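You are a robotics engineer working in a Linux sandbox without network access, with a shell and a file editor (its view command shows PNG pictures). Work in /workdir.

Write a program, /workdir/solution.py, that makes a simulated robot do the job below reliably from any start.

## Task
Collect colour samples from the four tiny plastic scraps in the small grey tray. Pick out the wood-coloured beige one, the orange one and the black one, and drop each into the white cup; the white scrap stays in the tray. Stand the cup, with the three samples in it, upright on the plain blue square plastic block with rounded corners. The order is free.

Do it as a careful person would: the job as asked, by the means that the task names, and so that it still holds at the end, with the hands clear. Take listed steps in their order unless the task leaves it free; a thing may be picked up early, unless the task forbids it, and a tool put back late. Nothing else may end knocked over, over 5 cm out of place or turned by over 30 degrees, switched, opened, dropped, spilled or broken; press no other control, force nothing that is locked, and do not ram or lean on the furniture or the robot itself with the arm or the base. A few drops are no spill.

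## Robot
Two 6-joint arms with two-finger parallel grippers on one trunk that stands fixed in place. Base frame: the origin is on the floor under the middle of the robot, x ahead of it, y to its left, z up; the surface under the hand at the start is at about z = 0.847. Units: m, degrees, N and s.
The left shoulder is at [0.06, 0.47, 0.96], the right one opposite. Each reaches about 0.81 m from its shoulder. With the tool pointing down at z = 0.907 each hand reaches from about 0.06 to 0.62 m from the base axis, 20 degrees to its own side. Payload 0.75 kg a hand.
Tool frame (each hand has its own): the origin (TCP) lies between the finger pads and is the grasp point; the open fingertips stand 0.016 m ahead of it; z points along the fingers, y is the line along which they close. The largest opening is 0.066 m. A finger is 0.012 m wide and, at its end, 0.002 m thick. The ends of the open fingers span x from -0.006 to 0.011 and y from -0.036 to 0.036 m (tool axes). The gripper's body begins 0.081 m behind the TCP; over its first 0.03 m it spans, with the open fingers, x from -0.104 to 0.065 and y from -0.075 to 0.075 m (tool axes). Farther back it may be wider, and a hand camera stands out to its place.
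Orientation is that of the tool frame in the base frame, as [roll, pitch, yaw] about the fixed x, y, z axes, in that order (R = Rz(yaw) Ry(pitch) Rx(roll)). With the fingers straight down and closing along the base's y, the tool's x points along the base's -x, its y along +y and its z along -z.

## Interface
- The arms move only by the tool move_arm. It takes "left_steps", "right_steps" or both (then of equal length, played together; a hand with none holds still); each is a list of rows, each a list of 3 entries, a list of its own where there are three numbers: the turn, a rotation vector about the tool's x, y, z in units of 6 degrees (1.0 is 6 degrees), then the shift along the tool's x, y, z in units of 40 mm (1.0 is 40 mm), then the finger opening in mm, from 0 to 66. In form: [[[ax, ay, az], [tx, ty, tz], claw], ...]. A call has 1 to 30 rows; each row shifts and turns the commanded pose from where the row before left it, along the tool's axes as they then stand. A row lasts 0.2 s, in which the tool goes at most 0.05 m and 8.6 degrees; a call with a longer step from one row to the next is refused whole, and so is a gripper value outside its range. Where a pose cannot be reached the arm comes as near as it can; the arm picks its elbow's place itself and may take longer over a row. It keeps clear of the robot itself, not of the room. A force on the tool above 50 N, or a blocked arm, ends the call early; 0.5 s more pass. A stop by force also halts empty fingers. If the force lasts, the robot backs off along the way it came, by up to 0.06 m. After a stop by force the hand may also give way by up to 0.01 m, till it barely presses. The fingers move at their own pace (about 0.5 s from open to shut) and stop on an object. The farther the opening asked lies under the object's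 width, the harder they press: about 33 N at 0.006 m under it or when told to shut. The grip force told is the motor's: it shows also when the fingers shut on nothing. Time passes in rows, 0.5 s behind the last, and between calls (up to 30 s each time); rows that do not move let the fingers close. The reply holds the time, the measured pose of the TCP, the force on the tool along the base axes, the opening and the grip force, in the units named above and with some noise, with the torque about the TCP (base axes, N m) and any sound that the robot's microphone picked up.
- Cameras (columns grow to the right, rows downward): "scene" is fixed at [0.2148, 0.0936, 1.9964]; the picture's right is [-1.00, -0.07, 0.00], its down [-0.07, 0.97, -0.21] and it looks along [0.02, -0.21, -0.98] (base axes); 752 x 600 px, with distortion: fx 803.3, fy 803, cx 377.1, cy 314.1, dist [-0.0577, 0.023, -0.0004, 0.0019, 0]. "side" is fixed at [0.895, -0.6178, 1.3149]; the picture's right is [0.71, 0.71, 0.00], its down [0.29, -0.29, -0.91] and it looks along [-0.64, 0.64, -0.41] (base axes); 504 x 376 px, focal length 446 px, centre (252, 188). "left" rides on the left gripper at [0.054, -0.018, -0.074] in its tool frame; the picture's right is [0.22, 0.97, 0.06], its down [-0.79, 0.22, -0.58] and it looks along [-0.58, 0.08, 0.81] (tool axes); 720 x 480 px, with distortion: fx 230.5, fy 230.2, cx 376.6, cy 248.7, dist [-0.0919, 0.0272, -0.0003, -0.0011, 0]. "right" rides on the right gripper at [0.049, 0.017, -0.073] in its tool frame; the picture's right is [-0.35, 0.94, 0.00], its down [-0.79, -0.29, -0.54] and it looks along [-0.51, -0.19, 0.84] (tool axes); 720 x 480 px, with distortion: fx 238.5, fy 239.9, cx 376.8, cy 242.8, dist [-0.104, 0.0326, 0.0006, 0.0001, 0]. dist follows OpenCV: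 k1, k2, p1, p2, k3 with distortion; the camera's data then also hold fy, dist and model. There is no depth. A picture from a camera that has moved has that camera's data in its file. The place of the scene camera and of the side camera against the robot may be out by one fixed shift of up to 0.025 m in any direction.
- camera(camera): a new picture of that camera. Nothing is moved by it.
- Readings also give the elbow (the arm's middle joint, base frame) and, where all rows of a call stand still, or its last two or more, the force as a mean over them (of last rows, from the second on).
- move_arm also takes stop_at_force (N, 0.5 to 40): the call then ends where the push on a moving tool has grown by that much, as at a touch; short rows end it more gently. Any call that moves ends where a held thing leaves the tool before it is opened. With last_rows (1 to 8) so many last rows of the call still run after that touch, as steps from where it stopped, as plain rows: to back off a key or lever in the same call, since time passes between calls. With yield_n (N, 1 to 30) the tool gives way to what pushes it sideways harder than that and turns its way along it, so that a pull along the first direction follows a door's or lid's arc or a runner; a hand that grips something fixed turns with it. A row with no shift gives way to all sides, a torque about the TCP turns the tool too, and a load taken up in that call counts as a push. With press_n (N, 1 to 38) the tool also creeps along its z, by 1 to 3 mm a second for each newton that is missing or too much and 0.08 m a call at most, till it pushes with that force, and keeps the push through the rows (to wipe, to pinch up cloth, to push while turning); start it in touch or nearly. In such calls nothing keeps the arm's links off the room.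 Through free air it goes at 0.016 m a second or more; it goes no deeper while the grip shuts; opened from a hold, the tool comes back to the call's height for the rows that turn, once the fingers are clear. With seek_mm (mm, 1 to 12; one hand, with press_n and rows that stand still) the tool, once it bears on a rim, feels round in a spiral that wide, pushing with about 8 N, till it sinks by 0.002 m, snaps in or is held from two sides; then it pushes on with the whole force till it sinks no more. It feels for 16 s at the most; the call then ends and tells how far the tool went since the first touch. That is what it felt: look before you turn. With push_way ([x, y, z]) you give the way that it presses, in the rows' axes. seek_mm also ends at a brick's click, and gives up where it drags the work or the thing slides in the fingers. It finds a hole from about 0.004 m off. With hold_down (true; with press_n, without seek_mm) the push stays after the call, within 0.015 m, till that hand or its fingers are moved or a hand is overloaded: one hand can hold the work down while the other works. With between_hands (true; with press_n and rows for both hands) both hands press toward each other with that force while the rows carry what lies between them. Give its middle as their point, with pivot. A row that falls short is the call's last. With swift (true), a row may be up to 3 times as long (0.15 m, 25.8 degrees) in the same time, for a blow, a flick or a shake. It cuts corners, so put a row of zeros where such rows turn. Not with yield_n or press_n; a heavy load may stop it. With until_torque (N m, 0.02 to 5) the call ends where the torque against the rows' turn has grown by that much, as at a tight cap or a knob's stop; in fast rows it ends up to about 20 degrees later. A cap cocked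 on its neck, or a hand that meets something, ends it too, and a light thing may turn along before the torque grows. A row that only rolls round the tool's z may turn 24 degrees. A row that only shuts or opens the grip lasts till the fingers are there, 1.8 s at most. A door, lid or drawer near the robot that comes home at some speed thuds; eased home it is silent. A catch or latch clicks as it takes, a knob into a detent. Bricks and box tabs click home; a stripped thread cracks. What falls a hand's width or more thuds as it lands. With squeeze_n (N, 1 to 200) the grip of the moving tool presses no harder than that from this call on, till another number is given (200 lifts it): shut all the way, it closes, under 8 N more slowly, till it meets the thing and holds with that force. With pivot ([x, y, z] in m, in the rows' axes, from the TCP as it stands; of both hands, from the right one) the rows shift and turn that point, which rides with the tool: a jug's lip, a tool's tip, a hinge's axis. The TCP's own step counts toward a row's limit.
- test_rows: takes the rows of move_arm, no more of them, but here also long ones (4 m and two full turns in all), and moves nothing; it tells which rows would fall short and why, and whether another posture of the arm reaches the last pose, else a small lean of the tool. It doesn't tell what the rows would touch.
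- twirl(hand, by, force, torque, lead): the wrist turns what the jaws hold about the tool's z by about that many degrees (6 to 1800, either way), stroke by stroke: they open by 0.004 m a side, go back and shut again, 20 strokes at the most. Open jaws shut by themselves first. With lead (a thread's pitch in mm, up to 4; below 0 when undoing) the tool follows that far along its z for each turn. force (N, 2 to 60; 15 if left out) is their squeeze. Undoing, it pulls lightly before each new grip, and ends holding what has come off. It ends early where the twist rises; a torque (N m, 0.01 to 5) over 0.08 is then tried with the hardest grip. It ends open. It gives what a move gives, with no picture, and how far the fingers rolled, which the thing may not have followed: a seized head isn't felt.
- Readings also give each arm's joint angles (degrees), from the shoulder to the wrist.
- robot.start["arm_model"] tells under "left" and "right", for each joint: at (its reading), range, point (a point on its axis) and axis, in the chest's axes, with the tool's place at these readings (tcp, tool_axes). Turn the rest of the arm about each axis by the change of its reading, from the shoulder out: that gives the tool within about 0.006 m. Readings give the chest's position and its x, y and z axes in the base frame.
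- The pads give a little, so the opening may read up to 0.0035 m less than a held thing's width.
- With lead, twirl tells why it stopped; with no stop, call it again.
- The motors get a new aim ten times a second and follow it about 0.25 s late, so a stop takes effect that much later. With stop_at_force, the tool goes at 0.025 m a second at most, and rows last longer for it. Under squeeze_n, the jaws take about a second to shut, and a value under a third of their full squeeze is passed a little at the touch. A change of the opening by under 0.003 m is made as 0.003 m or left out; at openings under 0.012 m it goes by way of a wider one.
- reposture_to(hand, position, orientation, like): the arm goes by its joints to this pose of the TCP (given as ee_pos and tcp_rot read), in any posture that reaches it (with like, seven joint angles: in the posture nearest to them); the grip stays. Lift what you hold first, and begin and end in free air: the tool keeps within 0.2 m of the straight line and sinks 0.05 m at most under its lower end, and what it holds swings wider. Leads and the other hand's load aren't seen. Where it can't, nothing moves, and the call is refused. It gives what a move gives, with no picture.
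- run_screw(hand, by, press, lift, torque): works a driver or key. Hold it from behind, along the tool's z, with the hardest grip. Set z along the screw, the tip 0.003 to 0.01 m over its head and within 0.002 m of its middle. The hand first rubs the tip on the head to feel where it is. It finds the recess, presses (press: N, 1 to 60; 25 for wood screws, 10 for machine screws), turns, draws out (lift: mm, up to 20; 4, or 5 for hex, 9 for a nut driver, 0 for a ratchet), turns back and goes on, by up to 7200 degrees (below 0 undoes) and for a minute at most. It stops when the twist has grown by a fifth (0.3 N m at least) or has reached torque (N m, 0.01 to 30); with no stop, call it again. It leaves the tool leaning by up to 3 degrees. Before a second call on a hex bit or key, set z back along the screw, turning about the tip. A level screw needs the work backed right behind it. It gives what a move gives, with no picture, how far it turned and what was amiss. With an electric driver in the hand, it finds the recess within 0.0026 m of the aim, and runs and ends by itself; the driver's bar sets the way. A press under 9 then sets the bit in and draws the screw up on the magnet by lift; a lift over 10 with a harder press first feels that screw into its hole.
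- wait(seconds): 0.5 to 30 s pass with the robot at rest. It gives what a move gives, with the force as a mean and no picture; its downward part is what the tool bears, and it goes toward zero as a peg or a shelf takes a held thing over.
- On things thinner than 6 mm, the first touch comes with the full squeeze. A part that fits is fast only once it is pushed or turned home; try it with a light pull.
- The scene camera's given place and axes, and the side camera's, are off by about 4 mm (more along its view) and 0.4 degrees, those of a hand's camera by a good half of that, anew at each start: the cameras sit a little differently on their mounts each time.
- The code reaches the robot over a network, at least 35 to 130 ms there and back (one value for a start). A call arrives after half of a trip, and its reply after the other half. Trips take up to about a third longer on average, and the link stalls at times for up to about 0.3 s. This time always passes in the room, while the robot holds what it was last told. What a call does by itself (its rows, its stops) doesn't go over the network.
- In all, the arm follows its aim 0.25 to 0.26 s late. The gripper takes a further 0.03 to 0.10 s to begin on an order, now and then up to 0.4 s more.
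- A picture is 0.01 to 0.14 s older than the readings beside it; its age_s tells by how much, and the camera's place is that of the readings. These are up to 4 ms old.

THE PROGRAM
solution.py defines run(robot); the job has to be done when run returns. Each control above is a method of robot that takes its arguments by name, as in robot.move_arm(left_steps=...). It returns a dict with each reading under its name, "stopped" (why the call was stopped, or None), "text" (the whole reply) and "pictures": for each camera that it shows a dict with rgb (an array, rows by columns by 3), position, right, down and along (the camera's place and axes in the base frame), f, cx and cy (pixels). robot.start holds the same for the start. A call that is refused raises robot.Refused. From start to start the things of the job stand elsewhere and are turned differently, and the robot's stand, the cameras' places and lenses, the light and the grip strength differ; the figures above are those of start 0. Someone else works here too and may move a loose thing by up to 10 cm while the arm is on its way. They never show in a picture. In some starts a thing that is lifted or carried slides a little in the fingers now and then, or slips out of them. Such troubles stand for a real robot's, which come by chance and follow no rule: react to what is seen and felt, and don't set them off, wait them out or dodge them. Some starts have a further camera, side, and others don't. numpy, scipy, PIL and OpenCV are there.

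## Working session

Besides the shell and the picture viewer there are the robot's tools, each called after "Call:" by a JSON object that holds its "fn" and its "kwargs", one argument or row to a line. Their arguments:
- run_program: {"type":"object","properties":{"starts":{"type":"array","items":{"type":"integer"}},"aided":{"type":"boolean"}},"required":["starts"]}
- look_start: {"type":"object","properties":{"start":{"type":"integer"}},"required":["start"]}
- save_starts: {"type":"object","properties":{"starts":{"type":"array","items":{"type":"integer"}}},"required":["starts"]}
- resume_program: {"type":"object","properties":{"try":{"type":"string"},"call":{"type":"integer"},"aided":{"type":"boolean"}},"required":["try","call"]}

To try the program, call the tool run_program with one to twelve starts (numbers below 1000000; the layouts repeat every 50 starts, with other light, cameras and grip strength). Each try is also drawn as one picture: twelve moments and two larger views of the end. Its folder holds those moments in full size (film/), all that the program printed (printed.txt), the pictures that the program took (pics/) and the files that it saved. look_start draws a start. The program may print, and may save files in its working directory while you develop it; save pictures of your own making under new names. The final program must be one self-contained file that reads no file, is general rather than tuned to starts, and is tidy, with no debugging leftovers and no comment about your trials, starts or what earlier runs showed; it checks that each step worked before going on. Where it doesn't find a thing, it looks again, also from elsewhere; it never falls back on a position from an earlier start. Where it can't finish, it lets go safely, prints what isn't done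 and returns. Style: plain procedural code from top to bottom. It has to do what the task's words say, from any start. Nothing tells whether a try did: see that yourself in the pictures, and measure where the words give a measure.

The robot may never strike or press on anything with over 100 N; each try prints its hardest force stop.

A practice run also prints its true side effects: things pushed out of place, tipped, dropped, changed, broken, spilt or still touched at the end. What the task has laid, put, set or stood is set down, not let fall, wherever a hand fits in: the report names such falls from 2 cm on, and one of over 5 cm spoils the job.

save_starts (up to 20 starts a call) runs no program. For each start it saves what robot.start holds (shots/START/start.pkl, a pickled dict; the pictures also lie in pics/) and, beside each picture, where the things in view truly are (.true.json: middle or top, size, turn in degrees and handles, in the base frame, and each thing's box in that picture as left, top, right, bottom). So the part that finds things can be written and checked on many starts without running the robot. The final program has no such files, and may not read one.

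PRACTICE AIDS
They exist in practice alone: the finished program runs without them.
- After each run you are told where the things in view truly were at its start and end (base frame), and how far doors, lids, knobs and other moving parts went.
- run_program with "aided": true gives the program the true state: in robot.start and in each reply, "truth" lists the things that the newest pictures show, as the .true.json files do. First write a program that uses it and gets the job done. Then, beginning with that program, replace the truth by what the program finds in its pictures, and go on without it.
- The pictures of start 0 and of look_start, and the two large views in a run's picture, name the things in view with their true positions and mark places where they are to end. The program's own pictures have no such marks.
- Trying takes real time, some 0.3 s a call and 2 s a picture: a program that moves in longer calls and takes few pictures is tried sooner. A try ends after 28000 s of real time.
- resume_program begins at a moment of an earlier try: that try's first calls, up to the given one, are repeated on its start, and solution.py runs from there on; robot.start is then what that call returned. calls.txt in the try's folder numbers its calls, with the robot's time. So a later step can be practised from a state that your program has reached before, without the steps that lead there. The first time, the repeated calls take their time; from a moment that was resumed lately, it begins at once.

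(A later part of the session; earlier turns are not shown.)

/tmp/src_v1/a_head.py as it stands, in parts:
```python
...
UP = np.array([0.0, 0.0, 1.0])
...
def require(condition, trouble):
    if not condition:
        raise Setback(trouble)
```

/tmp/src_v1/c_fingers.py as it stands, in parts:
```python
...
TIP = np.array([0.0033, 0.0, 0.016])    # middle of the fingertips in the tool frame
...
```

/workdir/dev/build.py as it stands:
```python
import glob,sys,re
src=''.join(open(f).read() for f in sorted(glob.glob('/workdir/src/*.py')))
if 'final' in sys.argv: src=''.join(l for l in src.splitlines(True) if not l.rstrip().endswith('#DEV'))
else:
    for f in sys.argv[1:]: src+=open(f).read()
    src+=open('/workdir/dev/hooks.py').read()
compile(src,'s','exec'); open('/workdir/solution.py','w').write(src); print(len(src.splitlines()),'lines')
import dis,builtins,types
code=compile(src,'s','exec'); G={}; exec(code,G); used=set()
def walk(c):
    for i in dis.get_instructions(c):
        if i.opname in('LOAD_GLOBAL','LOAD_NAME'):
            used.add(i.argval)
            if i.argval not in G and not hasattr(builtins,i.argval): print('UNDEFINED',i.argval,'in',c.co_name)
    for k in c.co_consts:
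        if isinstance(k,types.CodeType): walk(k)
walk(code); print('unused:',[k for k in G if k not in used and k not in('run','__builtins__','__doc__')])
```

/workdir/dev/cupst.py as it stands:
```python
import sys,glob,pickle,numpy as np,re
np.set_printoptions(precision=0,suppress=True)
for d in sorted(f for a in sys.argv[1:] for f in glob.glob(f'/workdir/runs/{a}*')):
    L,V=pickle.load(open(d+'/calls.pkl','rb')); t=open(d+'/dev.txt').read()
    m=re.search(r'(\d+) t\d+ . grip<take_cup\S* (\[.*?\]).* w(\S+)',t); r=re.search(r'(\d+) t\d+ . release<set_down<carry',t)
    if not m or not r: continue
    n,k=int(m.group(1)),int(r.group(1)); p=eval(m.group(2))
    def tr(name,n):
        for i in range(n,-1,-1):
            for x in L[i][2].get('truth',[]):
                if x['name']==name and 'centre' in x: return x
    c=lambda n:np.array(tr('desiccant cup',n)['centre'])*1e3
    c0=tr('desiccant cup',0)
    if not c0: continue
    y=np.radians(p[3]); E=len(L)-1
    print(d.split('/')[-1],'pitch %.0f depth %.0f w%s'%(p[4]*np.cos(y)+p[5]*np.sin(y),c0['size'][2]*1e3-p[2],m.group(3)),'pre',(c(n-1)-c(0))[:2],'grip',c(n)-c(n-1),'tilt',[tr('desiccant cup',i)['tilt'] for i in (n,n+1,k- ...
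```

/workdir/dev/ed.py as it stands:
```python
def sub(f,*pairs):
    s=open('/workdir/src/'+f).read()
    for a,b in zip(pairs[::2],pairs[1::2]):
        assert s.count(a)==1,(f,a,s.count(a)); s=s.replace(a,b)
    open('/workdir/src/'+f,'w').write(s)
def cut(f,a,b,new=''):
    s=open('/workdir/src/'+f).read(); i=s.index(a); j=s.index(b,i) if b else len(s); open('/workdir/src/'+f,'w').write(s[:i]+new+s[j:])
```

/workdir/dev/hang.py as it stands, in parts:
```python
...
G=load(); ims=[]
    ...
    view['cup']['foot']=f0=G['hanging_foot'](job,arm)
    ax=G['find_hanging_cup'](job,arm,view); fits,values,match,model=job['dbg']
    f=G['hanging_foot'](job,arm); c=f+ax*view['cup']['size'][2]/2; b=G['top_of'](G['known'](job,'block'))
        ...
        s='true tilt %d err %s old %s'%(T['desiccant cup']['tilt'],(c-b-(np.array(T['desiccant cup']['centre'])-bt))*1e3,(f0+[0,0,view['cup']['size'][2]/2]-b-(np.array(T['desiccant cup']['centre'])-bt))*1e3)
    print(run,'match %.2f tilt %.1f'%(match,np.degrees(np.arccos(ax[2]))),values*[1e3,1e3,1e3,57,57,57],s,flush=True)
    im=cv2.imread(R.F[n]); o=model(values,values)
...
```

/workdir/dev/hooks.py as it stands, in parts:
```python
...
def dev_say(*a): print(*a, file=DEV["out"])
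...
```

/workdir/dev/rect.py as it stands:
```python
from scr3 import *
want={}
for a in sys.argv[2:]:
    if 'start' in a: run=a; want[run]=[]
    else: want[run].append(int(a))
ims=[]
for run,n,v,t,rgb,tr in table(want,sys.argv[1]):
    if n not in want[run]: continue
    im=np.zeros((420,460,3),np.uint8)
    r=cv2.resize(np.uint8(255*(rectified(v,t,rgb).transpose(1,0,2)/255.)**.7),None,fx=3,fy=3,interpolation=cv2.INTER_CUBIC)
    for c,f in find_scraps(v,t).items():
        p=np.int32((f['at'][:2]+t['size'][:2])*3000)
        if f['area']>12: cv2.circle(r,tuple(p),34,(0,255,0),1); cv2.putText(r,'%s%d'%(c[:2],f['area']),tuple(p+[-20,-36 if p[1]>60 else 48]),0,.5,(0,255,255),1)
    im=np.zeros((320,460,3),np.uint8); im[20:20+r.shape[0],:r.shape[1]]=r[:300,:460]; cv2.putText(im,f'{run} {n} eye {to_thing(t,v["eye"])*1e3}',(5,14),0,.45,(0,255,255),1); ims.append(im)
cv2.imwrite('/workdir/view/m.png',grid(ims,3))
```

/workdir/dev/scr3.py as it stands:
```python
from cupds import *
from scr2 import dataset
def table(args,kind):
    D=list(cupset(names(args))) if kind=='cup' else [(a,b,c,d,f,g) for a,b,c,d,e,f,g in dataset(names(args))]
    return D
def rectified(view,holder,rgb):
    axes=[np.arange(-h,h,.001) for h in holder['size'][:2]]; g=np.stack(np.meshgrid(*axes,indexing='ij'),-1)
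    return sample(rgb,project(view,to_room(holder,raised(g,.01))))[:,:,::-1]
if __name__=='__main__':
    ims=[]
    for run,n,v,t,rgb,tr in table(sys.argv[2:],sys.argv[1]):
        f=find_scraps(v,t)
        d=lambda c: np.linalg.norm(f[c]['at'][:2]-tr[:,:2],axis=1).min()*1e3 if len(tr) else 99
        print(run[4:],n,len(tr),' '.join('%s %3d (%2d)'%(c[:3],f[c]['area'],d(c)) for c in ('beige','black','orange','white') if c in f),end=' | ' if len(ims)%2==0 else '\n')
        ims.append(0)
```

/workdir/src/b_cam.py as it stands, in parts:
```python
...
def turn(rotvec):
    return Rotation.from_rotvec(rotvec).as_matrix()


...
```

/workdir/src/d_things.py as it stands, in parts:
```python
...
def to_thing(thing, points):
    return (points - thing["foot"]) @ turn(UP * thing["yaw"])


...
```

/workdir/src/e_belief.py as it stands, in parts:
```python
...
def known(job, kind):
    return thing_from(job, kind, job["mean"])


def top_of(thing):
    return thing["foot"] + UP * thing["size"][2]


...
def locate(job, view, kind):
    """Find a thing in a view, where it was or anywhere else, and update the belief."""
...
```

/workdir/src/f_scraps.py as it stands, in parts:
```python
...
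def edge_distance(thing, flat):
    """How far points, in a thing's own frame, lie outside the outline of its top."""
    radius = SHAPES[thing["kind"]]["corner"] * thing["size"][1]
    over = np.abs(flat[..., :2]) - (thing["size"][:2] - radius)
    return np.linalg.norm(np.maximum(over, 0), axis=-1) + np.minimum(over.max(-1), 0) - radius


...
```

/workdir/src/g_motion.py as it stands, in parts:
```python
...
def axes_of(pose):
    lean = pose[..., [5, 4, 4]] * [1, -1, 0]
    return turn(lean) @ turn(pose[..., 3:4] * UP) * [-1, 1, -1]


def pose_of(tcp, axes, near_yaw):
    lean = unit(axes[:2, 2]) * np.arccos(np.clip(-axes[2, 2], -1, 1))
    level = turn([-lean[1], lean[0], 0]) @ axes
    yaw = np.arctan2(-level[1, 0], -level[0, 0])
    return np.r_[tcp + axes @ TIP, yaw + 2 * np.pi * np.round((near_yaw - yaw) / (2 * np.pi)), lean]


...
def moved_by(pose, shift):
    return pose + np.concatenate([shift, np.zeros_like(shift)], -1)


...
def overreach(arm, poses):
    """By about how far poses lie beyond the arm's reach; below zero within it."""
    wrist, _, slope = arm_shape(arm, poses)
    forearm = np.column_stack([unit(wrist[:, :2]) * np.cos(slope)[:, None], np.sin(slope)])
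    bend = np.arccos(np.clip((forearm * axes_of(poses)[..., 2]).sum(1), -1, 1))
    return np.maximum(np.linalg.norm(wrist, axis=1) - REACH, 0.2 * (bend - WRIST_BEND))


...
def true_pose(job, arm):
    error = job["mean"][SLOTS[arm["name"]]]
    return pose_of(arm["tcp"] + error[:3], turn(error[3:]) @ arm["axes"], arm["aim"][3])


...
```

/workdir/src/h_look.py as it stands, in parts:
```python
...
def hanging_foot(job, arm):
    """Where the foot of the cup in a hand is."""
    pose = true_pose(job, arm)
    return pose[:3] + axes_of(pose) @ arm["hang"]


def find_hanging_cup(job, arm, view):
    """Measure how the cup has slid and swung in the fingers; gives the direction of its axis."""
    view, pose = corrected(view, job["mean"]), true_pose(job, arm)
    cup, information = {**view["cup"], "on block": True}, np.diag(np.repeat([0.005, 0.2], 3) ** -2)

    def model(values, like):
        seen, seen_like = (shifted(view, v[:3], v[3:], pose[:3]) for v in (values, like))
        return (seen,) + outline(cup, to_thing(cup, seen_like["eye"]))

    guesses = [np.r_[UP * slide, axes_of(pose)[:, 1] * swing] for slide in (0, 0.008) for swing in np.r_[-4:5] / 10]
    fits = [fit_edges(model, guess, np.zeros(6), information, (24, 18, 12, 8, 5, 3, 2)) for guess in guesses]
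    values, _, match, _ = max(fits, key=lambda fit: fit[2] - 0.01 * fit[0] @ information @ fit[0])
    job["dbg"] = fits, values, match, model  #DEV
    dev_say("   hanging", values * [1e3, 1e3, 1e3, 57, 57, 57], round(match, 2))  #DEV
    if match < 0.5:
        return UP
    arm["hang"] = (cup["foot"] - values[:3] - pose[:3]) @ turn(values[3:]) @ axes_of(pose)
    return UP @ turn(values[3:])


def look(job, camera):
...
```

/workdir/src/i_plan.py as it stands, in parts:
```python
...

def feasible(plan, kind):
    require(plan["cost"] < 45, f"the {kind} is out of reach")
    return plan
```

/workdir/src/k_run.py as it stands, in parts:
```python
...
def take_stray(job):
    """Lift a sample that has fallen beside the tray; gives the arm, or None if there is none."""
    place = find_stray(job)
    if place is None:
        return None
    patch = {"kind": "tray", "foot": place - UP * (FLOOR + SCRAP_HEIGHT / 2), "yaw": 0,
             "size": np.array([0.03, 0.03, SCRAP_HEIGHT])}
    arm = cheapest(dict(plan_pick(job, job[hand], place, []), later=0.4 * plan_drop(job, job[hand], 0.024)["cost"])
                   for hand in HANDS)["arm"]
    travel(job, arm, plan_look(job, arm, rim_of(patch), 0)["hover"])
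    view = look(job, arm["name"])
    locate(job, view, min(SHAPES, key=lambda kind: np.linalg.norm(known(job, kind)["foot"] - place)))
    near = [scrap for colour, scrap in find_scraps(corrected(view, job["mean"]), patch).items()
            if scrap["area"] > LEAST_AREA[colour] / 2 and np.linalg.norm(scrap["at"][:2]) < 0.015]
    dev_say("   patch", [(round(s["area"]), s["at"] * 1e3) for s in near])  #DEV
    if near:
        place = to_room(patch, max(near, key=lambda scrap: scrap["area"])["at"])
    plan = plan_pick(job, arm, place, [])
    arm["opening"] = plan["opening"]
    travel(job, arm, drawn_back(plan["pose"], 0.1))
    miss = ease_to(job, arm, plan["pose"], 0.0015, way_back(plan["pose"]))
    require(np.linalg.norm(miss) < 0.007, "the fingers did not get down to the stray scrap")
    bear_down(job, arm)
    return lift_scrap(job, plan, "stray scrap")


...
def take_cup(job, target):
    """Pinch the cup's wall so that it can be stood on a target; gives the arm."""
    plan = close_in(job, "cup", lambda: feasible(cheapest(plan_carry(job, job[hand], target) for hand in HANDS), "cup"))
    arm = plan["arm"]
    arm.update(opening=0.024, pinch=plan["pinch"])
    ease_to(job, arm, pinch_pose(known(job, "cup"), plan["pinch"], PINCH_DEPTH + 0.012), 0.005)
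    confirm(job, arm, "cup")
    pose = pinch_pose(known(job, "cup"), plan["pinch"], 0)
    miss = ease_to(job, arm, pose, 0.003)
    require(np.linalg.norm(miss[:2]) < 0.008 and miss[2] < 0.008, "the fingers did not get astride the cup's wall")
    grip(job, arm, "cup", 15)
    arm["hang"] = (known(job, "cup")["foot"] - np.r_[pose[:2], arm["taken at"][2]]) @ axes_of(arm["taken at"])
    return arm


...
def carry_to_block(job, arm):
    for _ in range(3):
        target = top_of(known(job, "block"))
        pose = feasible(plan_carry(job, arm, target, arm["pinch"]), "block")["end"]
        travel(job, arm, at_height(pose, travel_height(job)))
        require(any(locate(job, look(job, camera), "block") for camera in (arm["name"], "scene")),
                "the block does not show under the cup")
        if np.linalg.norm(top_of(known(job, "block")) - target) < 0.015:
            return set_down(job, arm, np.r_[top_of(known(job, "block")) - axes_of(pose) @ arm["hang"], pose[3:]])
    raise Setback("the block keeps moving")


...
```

View /workdir/view/m.png

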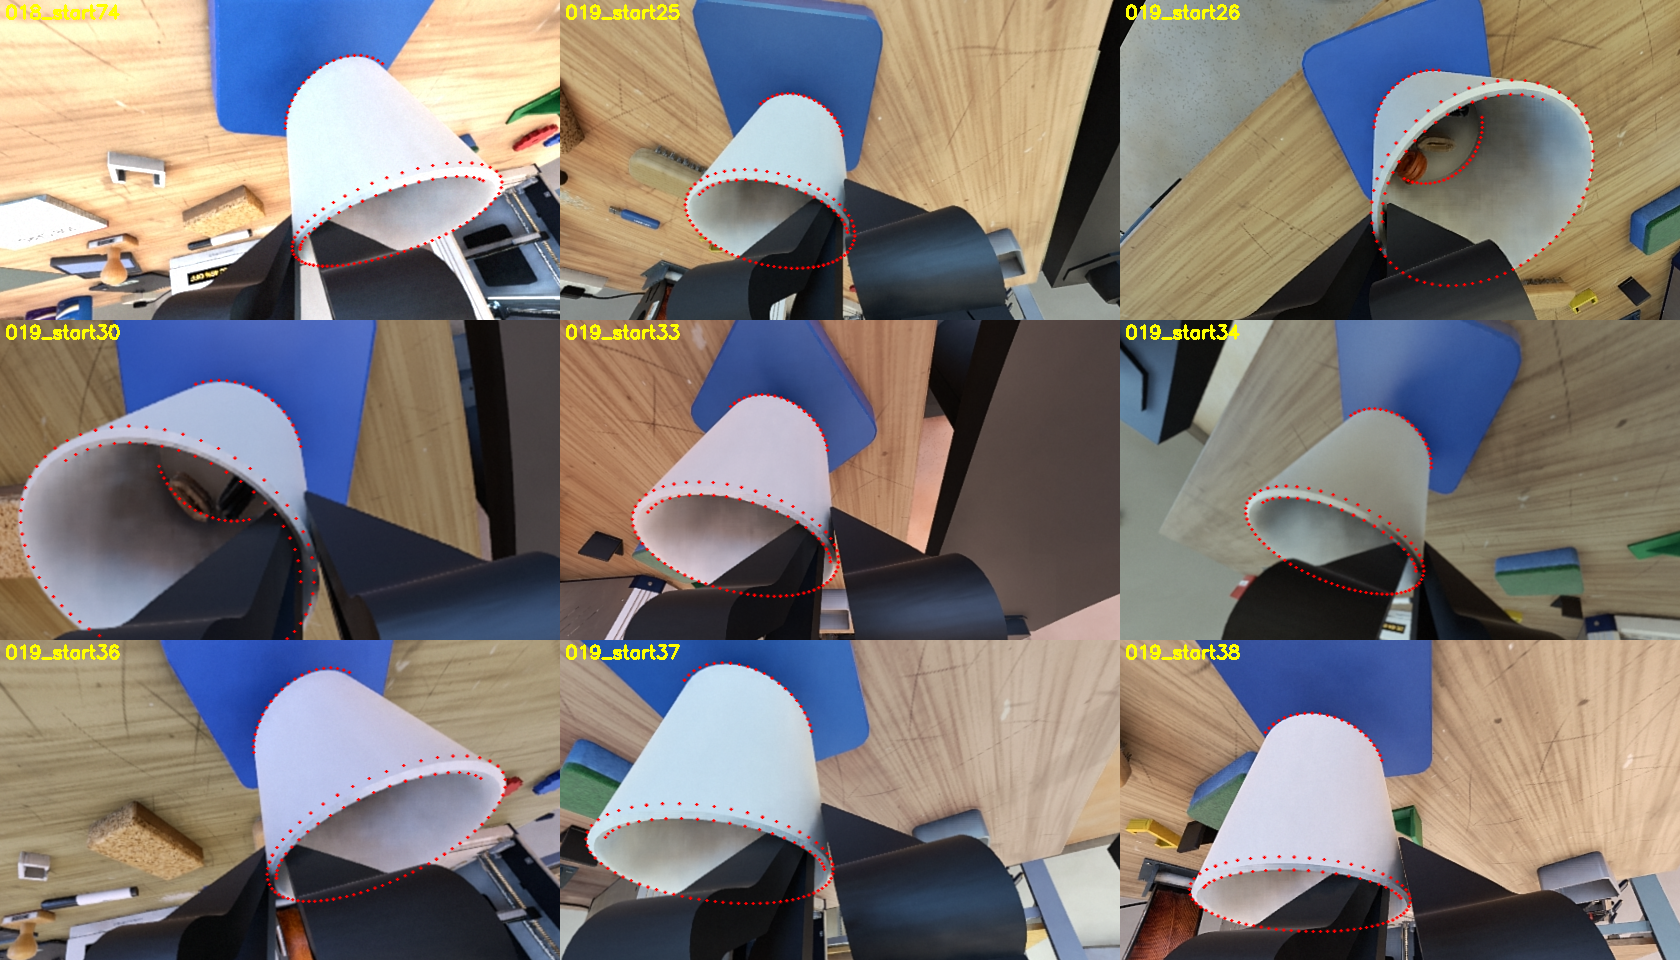

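```bash
cd /workdir/dev && python3 - <<'E'
from ed import *
sub('h_look.py','key=lambda fit: fit[2] - 0.01','key=lambda fit: fit[2] * fit[3] - 0.01')
s=open('hang.py').read().replace("ax=G['find","import time; t0=time.time(); ax=G['find").replace("s,flush=True","s,'%.1fs'%(time.time()-t0),flush=True"); open('hang.py','w').write(s)
E
nproc; (python3 hang.py 020 016 > /tmp/h1 & python3 hang.py 017 > /tmp/h2 & python3 hang.py 019 > /tmp/h3; wait); cat /tmp/h1 /tmp/h2 /tmp/h3 | sed 's/\[[^]]*\] true/true/; s/old.*\]//'
```

```text
2
016_start13 match 0.80 tilt 5.4 true tilt 6 err [-2.   0.1 -0.8]  0.6s
020_start36 match 0.75 tilt 1.5 true tilt 1 err [1.5 0.4 1.1]  0.4s
020_start38 match 0.82 tilt 3.1 true tilt 3 err [0.3 0.4 2. ]  0.5s
020_start74 match 0.78 tilt 9.2 true tilt 10 err [-4.  -0.9  2.8]  0.7s
017_start0 match 0.88 tilt 1.5 true tilt 2 err [-2.2  1.9  0.4]  1.0s
017_start1 match 0.83 tilt 2.1 true tilt 2 err [-0.7  1.9 -0.5]  0.7s
017_start11 match 0.78 tilt 1.9 true tilt 2 err [-1.1  1.8  1.6]  0.8s
017_start12 match 0.87 tilt 1.3 true tilt 1 err [0.4 1.5 2.7]  0.4s
017_start16 match 0.68 tilt 2.4 true tilt 4 err [-2.7  2.2  1.2]  0.4s
017_start19 match 0.90 tilt 1.0 true tilt 1 err [ 1.4  0.9 -1.2]  0.4s
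017_start21 match 0.81 tilt 0.6 true tilt 0 err [-0.2 -2.1  0.4]  0.4s
017_start23 match 0.80 tilt 0.6 true tilt 0 err [-0.3  1.3  2. ]  0.4s
017_start24 match 0.68 tilt 6.1 true tilt 6 err [-4.9  0.1  2.6]  0.4s
017_start3 match 0.79 tilt 1.4 true tilt 1 err [-3.   0.1  1. ]  0.4s
017_start5 match 0.85 tilt 1.7 true tilt 1 err [0.1 0.7 1.9]  0.4s
017_start6 match 0.94 tilt 1.8 true tilt 2 err [-0.7  1.4  2.1]  0.4s
019_start25 match 0.81 tilt 2.0 true tilt 3 err [-0.8 -0.5  0.5]  0.7s
019_start26 match 0.84 tilt 1.7 true tilt 2 err [ 0.6  0.6 -0.5]  0.5s
019_start30 match 0.72 tilt 1.4 true tilt 0 err [ 1.1 -2.  -2. ]  1.0s
019_start33 match 0.80 tilt 1.7 true tilt 2 err [-0.5  0.1  0.8]  0.7s
019_start34 match 0.92 tilt 5.4 true tilt 5 err [-0.4  3.5  3.2]  0.4s
019_start36 match 0.80 tilt 4.9 true tilt 5 err [0.4 0.9 0.1]  0.4s
019_start37 match 0.80 tilt 0.8 true tilt 1 err [-0.4 -1.1  0.8]  0.4s
019_start38 match 0.77 tilt 4.2 true tilt 5 err [ 0.2 -0.1  2. ]  0.4s
019_start39 match 0.70 tilt 1.4 true tilt 2 err [ 3.5 -4.   4.8]  0.4s
019_start54 match 0.87 tilt 2.0 true tilt 2 err [1.3 1.  1.2]  0.4s
019_start68 match 0.75 tilt 1.8 true tilt 3 err [-3.2  4.4  1.9]  0.4s
019_start81 match 0.78 tilt 2.8 true tilt 3 err [-1.  -0.6  0. ]  0.4s
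```

```bash
cd /workdir/dev && python3 - <<'E'
from ed import *
sub('h_look.py','"""Measure how the cup has slid and swung in the fingers; gives the direction of its axis."""','"""Measure how the cup has slid and swung in the fingers."""',
'''    if match < 0.5:
        return UP
    arm["hang"] = (cup["foot"] - values[:3] - pose[:3]) @ turn(values[3:]) @ axes_of(pose)
    return UP @ turn(values[3:])
''','''    if match > 0.5:
        to_hand = turn(values[3:]) @ axes_of(pose)
        arm["cup foot"], arm["cup axis"] = (cup["foot"] - values[:3] - pose[:3]) @ to_hand, UP @ to_hand
''','arm["hang"]','arm["cup foot"]')
sub('k_run.py','''    arm["hang"] = (known(job, "cup")["foot"] - np.r_[pose[:2], arm["taken at"][2]]) @ axes_of(arm["taken at"])
''','''    pinched, to_hand = np.r_[pose[:2], arm["taken at"][2]], axes_of(arm["taken at"])
    arm["cup foot"], arm["cup axis"] = (known(job, "cup")["foot"] - pinched) @ to_hand, UP @ to_hand
''','''        require(any(locate(job, look(job, camera), "block") for camera in (arm["name"], "scene")),
                "the block does not show under the cup")
''','''        view = look(job, arm["name"])
        find_hanging_cup(job, arm, view)
        require(locate(job, view, "block") or locate(job, look(job, "scene"), "block"),
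                "the block does not show under the cup")
''','''np.r_[top_of(known(job, "block")) - axes_of(pose) @ arm["hang"], pose[3:]]''','''standing_pose(arm, pose, top_of(known(job, "block")))''')
sub('i_plan.py','''def feasible(''','''def standing_pose(arm, pose, target):
    """The pose that stands the cup in a hand on a target, as nearly level as the arm's reach allows."""
    tilt, poses = np.cross(axes_of(pose) @ arm["cup axis"], UP), []
    for share in np.linspace(1, 0, 9):
        axes = turn(tilt * share) @ axes_of(pose)
        poses.append(pose_of(target - axes @ (arm["cup foot"] + TIP), axes, pose[3]))
    return poses[np.maximum(overreach(arm, np.array(poses)) + 0.004, 0).argmin()]


def feasible(''')
E
cd .. && python3 dev/build.py
```

```text
1389 lines
unused: ['time']
```

Call:
{"fn": "run_program", "kwargs": {
  "starts": [74],
  "aided": true
}}

```text
start 74: the program ran to its end; ended at 149 s after 111 calls; force stops 0; side effects: none; picture: runs/021_start74/film.png
truly, at the start (base frame, m): purge scrap middle [0.379, 0.12, 0.867], turned 89.0 degrees; desiccant cup middle [0.501, 0.05, 0.895], turned -18.0 degrees; purge scrap middle [0.412, 0.162, 0.867], turned 121.0 degrees; purge scrap middle [0.42, 0.109, 0.867], turned 1.0 degrees; weighing riser top [0.435, -0.179, 0.888], turned -22.0 degrees; scrap tray middle [0.4, 0.115, 0.88], turned -100.0 degrees; weighing riser middle [0.435, -0.179, 0.872], turned -18.0 degrees; purge scrap middle [0.402, 0.065, 0.867], turned -100.0 degrees; printed bracket middle [0.543, 0.164, 0.876], turned -55.0 degrees; nail brush middle [0.594, -0.11, 0.873], turned -131.0 degrees; printed gear middle [0.611, 0.264, 0.864], turned 111.0 degrees; printed clip middle [0.514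, -0.342, 0.864], turned 57.0 degrees; sponge middle [0.616, 0.062, 0.872]
truly, at the end (base frame, m): purge scrap middle [0.456, -0.167, 0.9], turned 34.0 degrees; desiccant cup middle [0.439, -0.176, 0.927], turned -35.0 degrees; purge scrap middle [0.437, -0.176, 0.9], turned 152.0 degrees; purge scrap middle [0.419, -0.175, 0.9], turned 87.0 degrees; weighing riser top [0.437, -0.178, 0.888], turned -22.0 degrees; scrap tray middle [0.399, 0.115, 0.88], turned -100.0 degrees; purge scrap middle [0.401, 0.065, 0.867], turned -100.0 degrees; weighing riser middle [0.437, -0.178, 0.872], turned -18.0 degrees
truly, parts that move: dryer heat dial turns from -50 (shut) to 50 (open) degrees: -50 at the start, -50 to -50 on the way, -50 at the end
Done.
```

```bash
cd /workdir && python3 dev/cupst.py 021;  grep -A22 "grip<take_cup" runs/021_start74/dev.txt | cut -c1-170; cat dev/x_drag.py | head -30
```

```text
021_start74 pitch 36 depth 25 w4.8 pre [0. 0.] grip [ 2. -2.  1.] tilt [3, 5, 1] release [-3.  0.  0.] leave [0. 0.] off [2. 2.]
 96 t128 r grip<take_cup<stand_cup [525, 25, 52, 26, 30, 21] lag [ 1.2 -0.1  5.7] F [-4, -5, 3] w4.8 g13 
  carry right [26.  36.6 -0.2 14. ] 18.0
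 97 t133 r go_through<travel<carry_to_block [454, -208, 117, 14, 33, 14] lag [-1.6  1.  -8.8] F [8, 8, -1] w3.8 g13 
   hanging [-2.8  2.3 -1.1 -5.   2.7  0.8] 0.69
 98   right sees block 0/1 score 0.79 m1.00 v0.31 c1 [ 436.9 -176.9  858.8] -18 [56.  56.  29.7] err [ 3.  -8.9 -1.   2.   3.4 -0.5]
 99 t134 r ease_to<set_down<carry_to_block [452, -210, 114, 15, 31, 11] lag [-3.1 -2.7  1.9] F [-10, -10, -3] w3.8 g13 
   ease miss [-1.7 -3.4 21.3]
100 t135 r ease_to<set_down<carry_to_block [455, -207, 101, 15, 30, 9] lag [-2. -3.  2.] F [-10, -11, -4] w3.8 g13 
   ease miss [ 1.1 -0.3  8.7]
101 t136 r ease_to<set_down<carry_to_block [456, -203, 100, 15, 31, 10] lag [ 0.3 -0.   7.3] F [2, 1, 6] w3.8 g13 
   ease miss [2.3 3.  7.7]
102 t137 r ease_to<set_down<carry_to_block [454, -205, 95, 15, 30, 10] lag [0.2 1.9 7.6] F [0, 3, 6] w3.8 g13 
   ease miss [-0.2  1.9  2.2]
103 t138 r ease_to<set_down<carry_to_block [454, -206, 87, 15, 31, 10] lag [0.4 2.1 9.6] F [2, 3, 10] w3.8 g14 
   ease miss [0.2 0.2 8. ]
104 t138 r ease_to<set_down<carry_to_block [455, -206, 87, 15, 31, 10] lag [ 1.7  2.9 15.6] F [-1, 0, 12] w3.8 g13 
   ease miss [1.3 0.8 8.1]
105 t139 r ease_to<set_down<carry_to_block [456, -205, 87, 15, 31, 11] lag [ 3.8  4.2 21.1] F [2, 2, 20] w3.8 g13 
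   ease miss [2.1 1.4 8.1]
106 t140 r release<set_down<carry_to_block [454, -206, 87, 16, 29, 9] lag [-1.9 -0.8  4.4] F [-10, -8, -2] w3.8 g14 
107 t141 r release<set_down<carry_to_block [454, -206, 87, 16, 29, 9] lag [-2.4 -1.2  3.6] F [-10, -8, -1] w27.8 g0 
  look left [ 89.  -34.4 -33.3  61.9 -18.   17.5] 26.5
  look right [-17.9  -2.9  10.6  42.1   8.1   0. ] 4.6
def run(robot):
    job = start_job(robot)
    for hand in HANDS: park(job, job[hand])
    view = look(job, "scene")
    for kind in ("block", "cup", "tray"): locate(job, view, kind)
    tray = known(job, "tray")
    arm = nearest_arm(job, tray["foot"])
    travel(job, arm, view_pose(arm, tray["foot"], 0.07, 0.13))
    look_into_tray(job, arm)
    for colour, press in (("orange", 0.003), (None, 0)):
        tray = known(job, "tray")
        travel(job, arm, plan_look(job, arm, to_room(tray, raised(ring("tray", tray["size"])[0][::2], tray["size"][2])), tray["foot"][2] + 0.11)[0])
        job["scraps"] = look_into_tray(job, arm)[1]
        if colour is None: continue
        colour = max(("orange", "beige", "black"), key=lambda c: (np.abs(job["scraps"][c]["at"]) - tray["size"])[:2].min())
        at = job["scraps"][colour]["at"] + UP * SCRAP_HEIGHT / 2
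        for hand in HANDS: plan_pick(job, job[hand], colour)
        place = to_room(known(job, "tray"), at)
        plans = {hand: plan_freeing(job, job[hand], colour) for hand in HANDS}
        arm = job[min(HANDS, key=lambda hand: plans[hand][1])]
        pose, arm["opening"] = plans[arm["name"]][0], 0
        travel(job, arm, drawn_back(pose, 0.055))
        for rise in (0.035, 0.012, 0):
            look_into_tray(job, arm)
            goal = moved_by(pose, to_room(known(job, "tray"), at) - place)
            ease_to(job, arm, drawn_back(goal, rise), 0.002 + rise / 5)
        way = raised(unit(known(job, "tray")["foot"][:2] - goal[:2]), 0)
        look(job, arm["name"])
        drive(job, arm, [moved_by(arm["aim"], -UP * press)], step=0.001)
        look(job, arm["name"])
```

```bash
cd /workdir && cat > dev/x_fault.py <<'E'


# ---- fault injection for testing the recovery paths
FAULT = {"scrap": 2, "cup": 0}
real_go_through = go_through
def go_through(job, arm, poses):
    if arm["load"] and len(poses) == 3:
        kind = "cup" if arm["load"] == "cup" else "scrap"
        if FAULT[kind] and arm["load"] != "stray scrap":
            FAULT[kind] -= 1
            if kind == "scrap":
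                tray, cup = known(job, "tray"), known(job, "cup")
                rng = np.random.default_rng(int(abs(tray["foot"][0]) * 1e6) + FAULT[kind])
                while True:
                    p = poses[0] + rng.uniform(0, 1) * (poses[1] - poses[0]); p[:2] += rng.normal(0, 0.025, 2)
                    if min(edge_distance(t, to_thing(t, p[:3])) for t in (tray, cup)) > 0.012: break
                real_go_through(job, arm, [poses[0], p])
            else:
                real_go_through(job, arm, [moved_by(true_pose(job, arm), UP * 0.04)])
            dev_say("FAULT", kind)
            job["robot"].move_arm(**{arm["name"] + "_steps": [[[0, 0, 0], [0, 0, 0], 25]]})
            job["robot"].move_arm(**{arm["name"] + "_steps": [[[0, 0, 0], [0, 0, -0.3], 25], [[0, 0, 0], [0, 0, 0], 0], [[0, 0, 0], [0, 0, 0.3], 0]]})
    real_go_through(job, arm, poses)
E
python3 dev/build.py dev/x_fault.py
```

```text
1412 lines
unused: ['time']
```

Call:
{"fn": "run_program", "kwargs": {
  "starts": [102,107,109],
  "aided": true
}}

```text
start 102: the program ran to its end; ended at 278 s after 172 calls; force stops 0; side effects: none; picture: runs/022_start102/film.png
truly, at the start (base frame, m): purge scrap middle [0.436, 0.105, 0.857], turned 49.0 degrees; desiccant cup middle [0.432, -0.134, 0.887], turned -60.0 degrees; purge scrap middle [0.416, 0.159, 0.857], turned -169.0 degrees; purge scrap middle [0.434, 0.136, 0.857], turned -22.0 degrees; weighing riser top [0.394, -0.299, 0.876], turned -22.0 degrees; scrap tray middle [0.436, 0.122, 0.871], turned -103.0 degrees; purge scrap middle [0.436, 0.074, 0.857], turned -103.0 degrees; weighing riser middle [0.394, -0.299, 0.862], turned -18.0 degrees; printed bracket middle [0.548, -0.162, 0.866], turned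 -31.0 degrees; printed gear middle [0.565, -0.029, 0.855], turned 114.0 degrees; sponge middle [0.546, -0.304, 0.863]
truly, at the end (base frame, m): desiccant cup middle [0.391, -0.299, 0.916], turned -76.0 degrees; purge scrap middle [0.399, -0.282, 0.888], turned -3.0 degrees; weighing riser top [0.394, -0.299, 0.876], turned -22.0 degrees; weighing riser middle [0.394, -0.299, 0.862], turned -18.0 degrees; scrap tray middle [0.435, 0.122, 0.871], turned -103.0 degrees; purge scrap middle [0.435, 0.075, 0.857], turned -103.0 degrees
truly, parts that move: printer nine screen turns from -12 (shut) to 25 (open) degrees: -0 at the start, -0 to -0 on the way, -0 at the end; printer nine bed slides from -220 (shut) to 24 (open) mm: -120 at the start, -120 to -120 on the way, -120 at the end
Setback: the black scrap is not in the fingers
Setback: the beige scrap is not in the fingers
Done.

start 107: the program ran to its end; ended at 257 s after 172 calls; force stops 0; side effects: none; picture: runs/022_start107/film.png
truly, at the start (base frame, m): purge scrap middle [0.337, 0.159, 0.854], turned -62.0 degrees; desiccant cup middle [0.476, -0.078, 0.884], turned 33.0 degrees; purge scrap middle [0.341, 0.097, 0.854], turned -32.0 degrees; purge scrap middle [0.364, 0.14, 0.854], turned -83.0 degrees; weighing riser top [0.482, -0.263, 0.872], turned 134.0 degrees; scrap tray middle [0.343, 0.113, 0.868], turned -96.0 degrees; purge scrap middle [0.348, 0.068, 0.854], turned -96.0 degrees; weighing riser middle [0.482, -0.263, 0.858], turned 138.0 degrees; sponge middle [0.589, -0.094, 0.86]; printed gear middle [0.589, 0.099, 0.852], turned -96.0 degrees; nail brush middle [0.629, -0.211, 0.861], turned -144.0 degrees
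truly, at the end (base frame, m): purge scrap middle [0.5, -0.275, 0.884], turned -144.0 degrees; desiccant cup middle [0.483, -0.264, 0.913], turned 17.0 degrees; purge scrap middle [0.476, -0.25, 0.884], turned 143.0 degrees; purge scrap middle [0.475, -0.268, 0.883], turned 105.0 degrees; weighing riser top [0.482, -0.263, 0.872], turned 134.0 degrees; scrap tray middle [0.341, 0.114, 0.868], turned -95.0 degrees; purge scrap middle [0.348, 0.068, 0.854], turned -95.0 degrees
truly, parts that move: dryer heat dial turns from -50 (shut) to 50 (open) degrees: -50 at the start, -50 to -50 on the way, -50 at the end
Setback: the orange scrap is not in the fingers
Setback: the black scrap is not in the fingers
Done.

start 109: the program ran to its end; ended at 247 s after 168 calls; force stops 0; side effects: none; picture: runs/022_start109/film.png
truly, at the start (base frame, m): purge scrap middle [0.375, -0.119, 0.863], turned -5.0 degrees; desiccant cup middle [0.418, 0.063, 0.888], turned -85.0 degrees; purge scrap middle [0.371, -0.167, 0.863], turned 125.0 degrees; purge scrap middle [0.339, -0.171, 0.863], turned -158.0 degrees; weighing riser top [0.382, 0.269, 0.883], turned -108.0 degrees; scrap tray middle [0.365, -0.166, 0.877], turned -97.0 degrees; purge scrap middle [0.369, -0.21, 0.863], turned -97.0 degrees; weighing riser middle [0.382, 0.269, 0.868], turned -104.0 degrees; printed bracket middle [0.53, 0.018, 0.872], turned 5.0 degrees; printed gear middle [0.529, 0.133, 0.861], turned -121.0 degrees; printed gear middle [0.607, 0.074, 0.861], turned -97.0 degrees; sponge middle [0.619, -0.149, 0.869]
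truly, at the end (base frame, m): purge scrap middle [0.369, 0.275, 0.893], turned -104.0 degrees; desiccant cup middle [0.385, 0.269, 0.919], turned -71.0 degrees; purge scrap middle [0.382, 0.256, 0.893], turned -131.0 degrees; purge scrap middle [0.397, 0.269, 0.895], turned 30.0 degrees; weighing riser top [0.382, 0.269, 0.883], turned -108.0 degrees; scrap tray middle [0.365, -0.166, 0.877], turned -97.0 degrees; purge scrap middle [0.369, -0.21, 0.863], turned -97.0 degrees; weighing riser middle [0.382, 0.269, 0.868], turned -104.0 degrees
truly, parts that move: printer nine bed slides from -220 (shut) to 24 (open) mm: -120 at the start, -120 to -120 on the way, -120 at the end
Setback: the orange scrap is not in the fingers
Setback: the black scrap is not in the fingers
Done.
```

```bash
cd /workdir && for s in 102 107 109; do echo == $s; grep -E "FAULT|SETBACK|stray \[|patch|scraps|grip<" runs/022_start$s/dev.txt | cut -c1-140; done
```

```text
== 102
  7   scraps ora a173 (31.4 27.8) bei a76 (-15.9 -2.9) whi a130 (-46.0 -10.7) bla a99 (12.6 5.5)
 21 t28 l grip<lift_scrap<take_from_tray [433, 136, 4, -42, 0, 0] lag [ 1.5 -2.1  6.3] F [3, -3, 5] w13.3 g10 
FAULT scrap
SETBACK the black scrap is not in the fingers
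 31   scraps ora a187 (31.7 27.4) bei a86 (-16.5 -3.6) whi a118 (-45.5 -11.1) bla a0 (59.7 42.1)
 43 t66 l grip<lift_scrap<take_from_tray [439, 107, 4, -43, 0, 0] lag [ 0.9 -2.6  8.4] F [2, -3, 5] w14.1 g10 
FAULT scrap
SETBACK the beige scrap is not in the fingers
 53   scraps ora a185 (31.7 27.4) bei a3 (-63.3 -41.4) whi a107 (-45.9 -11.0) bla a1 (60.5 41.6)
 65 t104 l grip<lift_scrap<take_from_tray [416, 160, 5, -15, -4, 3] lag [ 0.1 -2.2  6.1] F [5, -3, 5] w13.4 g10 
 78   scraps ora a117 (-1.9 20.8) bei a0 (-0.3 -0.3) whi a0 (-0.3 -0.3) bla a20 (-18.7 -16.1)
 81   scraps ora a0 (-0.1 -0.2) bei a2 (-64.5 -41.4) whi a120 (-45.9 -11.4) bla a0 (56.9 42.4)
 83   scraps ora a0 (-0.0 -0.1) bei a1 (-63.8 -41.1) whi a128 (-45.8 -11.0) bla a0 (66.1 40.1)
 85   scraps ora a0 (-0.0 -0.1) bei a0 (-64.4 -42.2) whi a97 (-46.5 -12.0) bla a9 (59.1 40.9)
   stray [460. -42.] 1.03
   patch [(141, array([-5.6, -1.5, 10. ]))]
 98 t165 r grip<lift_scrap<take_stray [446, -37, -3, 58, 3, 3] lag [-7.5  8.  11.5] F [8, 14, 17] w13.4 g10 
111   scraps ora a120 (1.8 21.2) bei a18 (-14.4 18.9) whi a0 (-0.2 -0.2) bla a44 (-12.2 17.9)
114   scraps ora a0 (-0.3 -0.0) bei a0 (-65.8 -42.1) whi a112 (-45.3 -10.2) bla a0 (56.3 41.9)
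116   scraps ora a0 (-0.3 -0.5) bei a0 (-63.4 -41.5) whi a124 (-45.8 -10.8) bla a0 (59.7 42.0)
118   scraps ora a0 (-0.3 -0.5) bei a1 (-64.4 -41.7) whi a92 (-45.5 -12.0) bla a0 (50.9 42.0)
   stray [560. -98.] 0.38
   patch [(13, array([ 1.1,  0.8, 10. ]))]
130 t220 r grip<lift_scrap<take_stray [560, -94, 2, 97, 1, 26] lag [-0.4  1.1  8.3] F [-14, -9, 8] w13.3 g11 
143   scraps ora a126 (3.2 21.1) bei a71 (-6.3 2.8) whi a0 (-18.2 7.7) bla a50 (-12.0 19.4)
146   scraps ora a0 (-0.3 -0.0) bei a0 (-63.8 -41.5) whi a107 (-46.0 -11.3) bla a0 (58.4 42.1)
159 t262 r grip<take_cup<stand_cup [455, -163, 55, 37, -4, 4] lag [0.8 1.1 2. ] F [2, 1, 5] w3.2 g15 
170   scraps ora a128 (6.9 18.7) bei a79 (-7.6 3.8) whi a0 (-0.3 -0.3) bla a41 (-8.0 20.5)
== 107
  7   scraps ora a159 (-16.8 0.1) bei a112 (45.0 10.7) whi a126 (-44.2 -10.1) bla a121 (27.8 -18.8)
 20 t27 l grip<lift_scrap<take_from_tray [341, 93, 2, -52, 0, -1] lag [ 0.4 -1.9  5.4] F [-2, 1, 5] w13.7 g12 
FAULT scrap
SETBACK the orange scrap is not in the fingers
 30   scraps ora a0 (-0.2 -0.2) bei a113 (44.5 11.0) whi a113 (-43.7 -10.0) bla a118 (27.3 -18.1)
 43 t61 l grip<lift_scrap<take_from_tray [365, 136, 2, -6, 3, 1] lag [ 1.1 -1.5  4.6] F [1, 0, 4] w14.4 g12 
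FAULT scrap
SETBACK the black scrap is not in the fingers
 53   scraps ora a0 (-0.4 -0.4) bei a105 (44.6 10.9) whi a93 (-43.0 -10.4) bla a0 (-63.5 -26.4)
 66 t94 l grip<lift_scrap<take_from_tray [339, 158, 4, 88, -7, 10] lag [ 0.8 -1.3  5.6] F [5, -7, 9] w14.4 g11 
 79   scraps ora a0 (-0.4 -0.4) bei a157 (16.8 -7.7) whi a0 (-0.4 -0.4) bla a14 (-18.1 -18.5)
 81   scraps ora a0 (-0.4 -0.4) bei a1 (-42.2 -7.5) whi a94 (-43.1 -10.7) bla a0 (-61.7 -36.5)
 84   scraps ora a0 (-0.4 -0.4) bei a0 (-0.4 -0.4) whi a126 (-43.0 -10.3) bla a0 (60.2 39.6)
 86   scraps ora a0 (-0.1 -0.1) bei a0 (-0.1 -0.1) whi a101 (-43.5 -10.5) bla a0 (54.7 40.5)
   stray [402. 118.] 1.1
   patch [(42, array([-13.9,   4.6,  10. ])), (146, array([-2. ,  0.6, 10. ]))]
101 t157 l grip<lift_scrap<take_stray [403, 123, -9, -6, -12, 1] lag [2.4 6.  3.4] F [3, -1, 11] w14.4 g12 
110   scraps ora a0 (-0.5 -0.5) bei a154 (17.3 -4.8) whi a0 (-6.3 -12.1) bla a100 (-6.8 -2.9)
112   scraps ora a0 (-0.1 -0.1) bei a0 (-0.1 -0.1) whi a119 (-42.8 -10.5) bla a1 (-60.8 -36.5)
114   scraps ora a0 (-0.1 -0.1) bei a0 (-0.1 -0.1) whi a120 (-42.9 -10.2) bla a0 (-62.8 35.2)
116   scraps ora a0 (-0.3 -0.2) bei a0 (-0.3 -0.2) whi a109 (-44.0 -10.7) bla a0 (-61.8 32.7)
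   stray [ 538. -178.] 0.77
   patch [(122, array([ 3.1,  0. , 10. ]))]
129 t203 r grip<lift_scrap<take_stray [536, -168, -5, 31, 2, 2] lag [-4.6 12.6 11.5] F [1, 7, 11] w13.7 g12 
140   scraps ora a138 (-12.8 12.9) bei a167 (17.7 -4.6) whi a18 (14.6 9.0) bla a90 (-8.4 -4.7)
142   scraps ora a0 (-0.2 -0.2) bei a0 (-45.7 -11.7) whi a106 (-43.4 -9.5) bla a0 (58.7 39.4)
154 t236 r grip<take_cup<stand_cup [467, -116, 56, -13, 2, 6] lag [0.7 1.  5.6] F [-2, -3, 3] w3.5 g15 
170   scraps ora a121 (-7.0 12.4) bei a152 (16.7 -12.2) whi a1 (-17.9 7.9) bla a97 (-7.3 -5.8)
== 109
  7   scraps ora a185 (-0.0 -6.5) bei a124 (49.0 -3.3) whi a88 (-44.2 -10.8) bla a90 (-7.5 25.3)
 19 t25 r grip<lift_scrap<take_from_tray [371, -163, 4, 11, 1, 0] lag [1.6 2.  4.3] F [-1, -2, 4] w13.3 g10 
FAULT scrap
SETBACK the orange scrap is not in the fingers
 29   scraps ora a1 (48.2 -3.5) bei a130 (48.4 -3.3) whi a73 (-44.3 -11.0) bla a85 (-7.6 25.0)
 41 t58 r grip<lift_scrap<take_from_tray [338, -164, 4, -8, -5, 1] lag [1.8 2.4 4.4] F [1, 0, 4] w13.6 g11 
FAULT scrap
SETBACK the black scrap is not in the fingers
 51   scraps ora a5 (49.0 -4.1) bei a122 (48.2 -3.5) whi a86 (-43.6 -10.5) bla a0 (57.6 37.5)
 63 t91 r grip<lift_scrap<take_from_tray [375, -115, 5, 82, 4, 9] lag [1.2 1.2 4.6] F [0, 0, 4] w14.5 g9 
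 74   scraps ora a4 (-7.6 8.5) bei a108 (-6.7 9.0) whi a0 (-0.1 -0.1) bla a2 (-20.0 13.4)
 76   scraps ora a0 (-0.4 -0.3) bei a0 (-0.4 -0.3) whi a84 (-43.8 -10.4) bla a0 (58.4 36.9)
 78   scraps ora a0 (-0.4 -0.3) bei a0 (-0.4 -0.3) whi a99 (-43.5 -10.5) bla a0 (58.0 37.0)
 80   scraps ora a0 (-0.3 -0.3) bei a0 (-0.3 -0.3) whi a77 (-43.2 -10.3) bla a0 (-61.6 27.8)
   stray [380.   2.] 0.95
   patch [(85, array([-1.9, -6.6, 10. ]))]
 93 t139 l grip<lift_scrap<take_stray [371, -5, -5, -103, 0, -3] lag [-3.9 -1.5 12.5] F [-14, 20, 10] w15.6 g10 
107   scraps ora a129 (-7.3 -11.6) bei a100 (-10.2 6.9) whi a0 (-0.4 -0.4) bla a2 (-17.5 -15.8)
110   scraps ora a0 (-0.2 -0.2) bei a0 (-0.2 -0.2) whi a78 (-44.4 -10.7) bla a0 (58.6 37.0)
112   scraps ora a0 (-0.2 -0.2) bei a0 (-0.2 -0.2) whi a93 (-43.3 -10.8) bla a0 (59.4 37.0)
114   scraps ora a0 (-0.1 -0.2) bei a0 (-0.1 -0.2) whi a67 (-42.9 -9.9) bla a0 (-61.3 26.7)
   stray [426. -30.] 0.68
   patch [(127, array([-0.4,  0.5, 10. ]))]
127 t192 r grip<lift_scrap<take_stray [422, -24, -4, 50, 3, 5] lag [-3.4  6.6 12. ] F [-5, -2, 9] w13.6 g10 
138   scraps ora a183 (-6.6 -10.1) bei a99 (-14.2 11.0) whi a4 (-16.0 -1.9) bla a69 (12.6 -1.5)
140   scraps ora a0 (-0.5 -0.1) bei a0 (-0.5 -0.1) whi a82 (-43.7 -9.6) bla a0 (57.7 36.5)
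151 t226 l grip<take_cup<stand_cup [387, 47, 50, -60, 6, 2] lag [-0.7 -0.3 -6.3] F [3, -7, -1] w9.2 g0 
166   scraps ora a171 (-3.6 -12.1) bei a102 (-17.1 6.1) whi a0 (11.8 -10.0) bla a110 (11.4 1.5)
```

```bash
cd /workdir && grep -h " grip<" runs/0{16,17,18,19,20,21,22}*/dev.txt | awk '{print $NF}' | sort | uniq -c | sort -k2.2n | tr '\n' ' '; grep -h -A2 -E " grip<.* g[0-7] $" runs/0{16,17,18,19,20,21,22}*/dev.txt | cut -c1-150; cd dev; python3 rect.py cup 022_start102 78 111 143 170
```

```text
      1 g1       1 g16       1 g18       1 g21       1 g7       2 g20       2 g8       5 g13       5 g17       6 g0       6 g14       6 g15       9 g9      13 g12      28 g11      51 g10  59 t72 r grip<lift_scrap<take_from_tray [334, 60, 4, -6, -1, 10] lag [ 3.3  1.6 10.4] F [-4, -8, 7] w18.5 g0 
 60 t74 r go_through<lift_scrap<take_from_tray [333, 52, 52, -6, -1, 9] lag [ -1.8  -0.5 -27.3] F [-1, -1, -8] w17.4 g10 
  drop right [ 72.6  11.3   4.7   6.3   3.2 -21.2] 9.6
--
 90 t109 r grip<lift_scrap<take_from_tray [360, 90, 7, -11, -1, 20] lag [4.6 4.1 8. ] F [15, 25, 14] w17.2 g7 
 91 t110 r go_through<lift_scrap<take_from_tray [359, 73, 53, -11, -1, 19] lag [ -1.   -1.1 -28.8] F [-2, -4, -8] w14.5 g10 
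  drop right [  5.3   9.4  -4.5   3.7  -3.2 -21.7] 9.3
--
108 t143 r grip<take_cup<stand_cup [428, -38, 50, 113, 4, 7] lag [ -1.1  -0.  -15.9] F [19, 23, 1] w5.6 g0 
  carry right [112.8   4.5   0.8 117.4] 19.4
109 t147 r go_through<travel<carry_to_block [255, -192, 121, 118, 3, 6] lag [ 1.6  0.2 -2.5] F [10, 11, 2] w3.0 g16 
--
112 t145 r grip<take_cup<stand_cup [376, -27, 56, 65, 6, 0] lag [ -1.   -0.6 -10.6] F [10, 14, 1] w8.1 g0 
  carry right [64.8  2.1  0.4 49.9] 0.1
113 t149 r go_through<travel<carry_to_block [386, -190, 120, 51, 5, -3] lag [ 0.1  2.2 -7.3] F [11, 11, 2] w3.8 g17 
--
100 t142 r grip<take_cup<stand_cup [441, -18, 47, 89, 6, 17] lag [ -2.2  -0.1 -17. ] F [10, 10, -4] w8.2 g0 
  carry right [88.6 17.   0.9 72.2] 2.7
101 t146 r go_through<travel<carry_to_block [396, -238, 116, 72, 9, 14] lag [-0.6  0.6 -5. ] F [13, 8, 1] w3.4 g15 
--
 18 t30 r grip<lift_scrap<take_from_tray [329, 10, 3, -7, 1, 0] lag [  0.1  -1.9 -13. ] F [14, 22, 2] w16.8 g1 
 19 t31 r go_through<lift_scrap<take_from_tray [329, 10, 67, -7, 0, -1] lag [  0.5  -0.1 -11.7] F [-4, -9, -6] w16.0 g10 
  drop right [ 76.7   9.7  -6.2   5.6  -3.5 -16. ] 12.2
--
 99 t151 r grip<take_cup<stand_cup [439, -88, 50, 106, 5, 4] lag [ -2.2   0.2 -13.1] F [9, 9, 0] w8.0 g0 
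  carry right [105.6   2.    0.9  80.3] 0.4
100 t156 r go_through<travel<carry_to_block [284, -378, 122, 81, 5, 1] lag [-0.8  2.  -0.8] F [9, 4, 4] w2.0 g18 
--
151 t226 l grip<take_cup<stand_cup [387, 47, 50, -60, 6, 2] lag [-0.7 -0.3 -6.3] F [3, -7, -1] w9.2 g0 
  carry left [-59.8   1.7  -0.2 -42.6] 0.3
152 t230 l go_through<go_through<travel [360, 249, 116, -43, 4, 3] lag [ 0.4 -0.6 -5.2] F [12, -11, 2] w2.1 g16 
```

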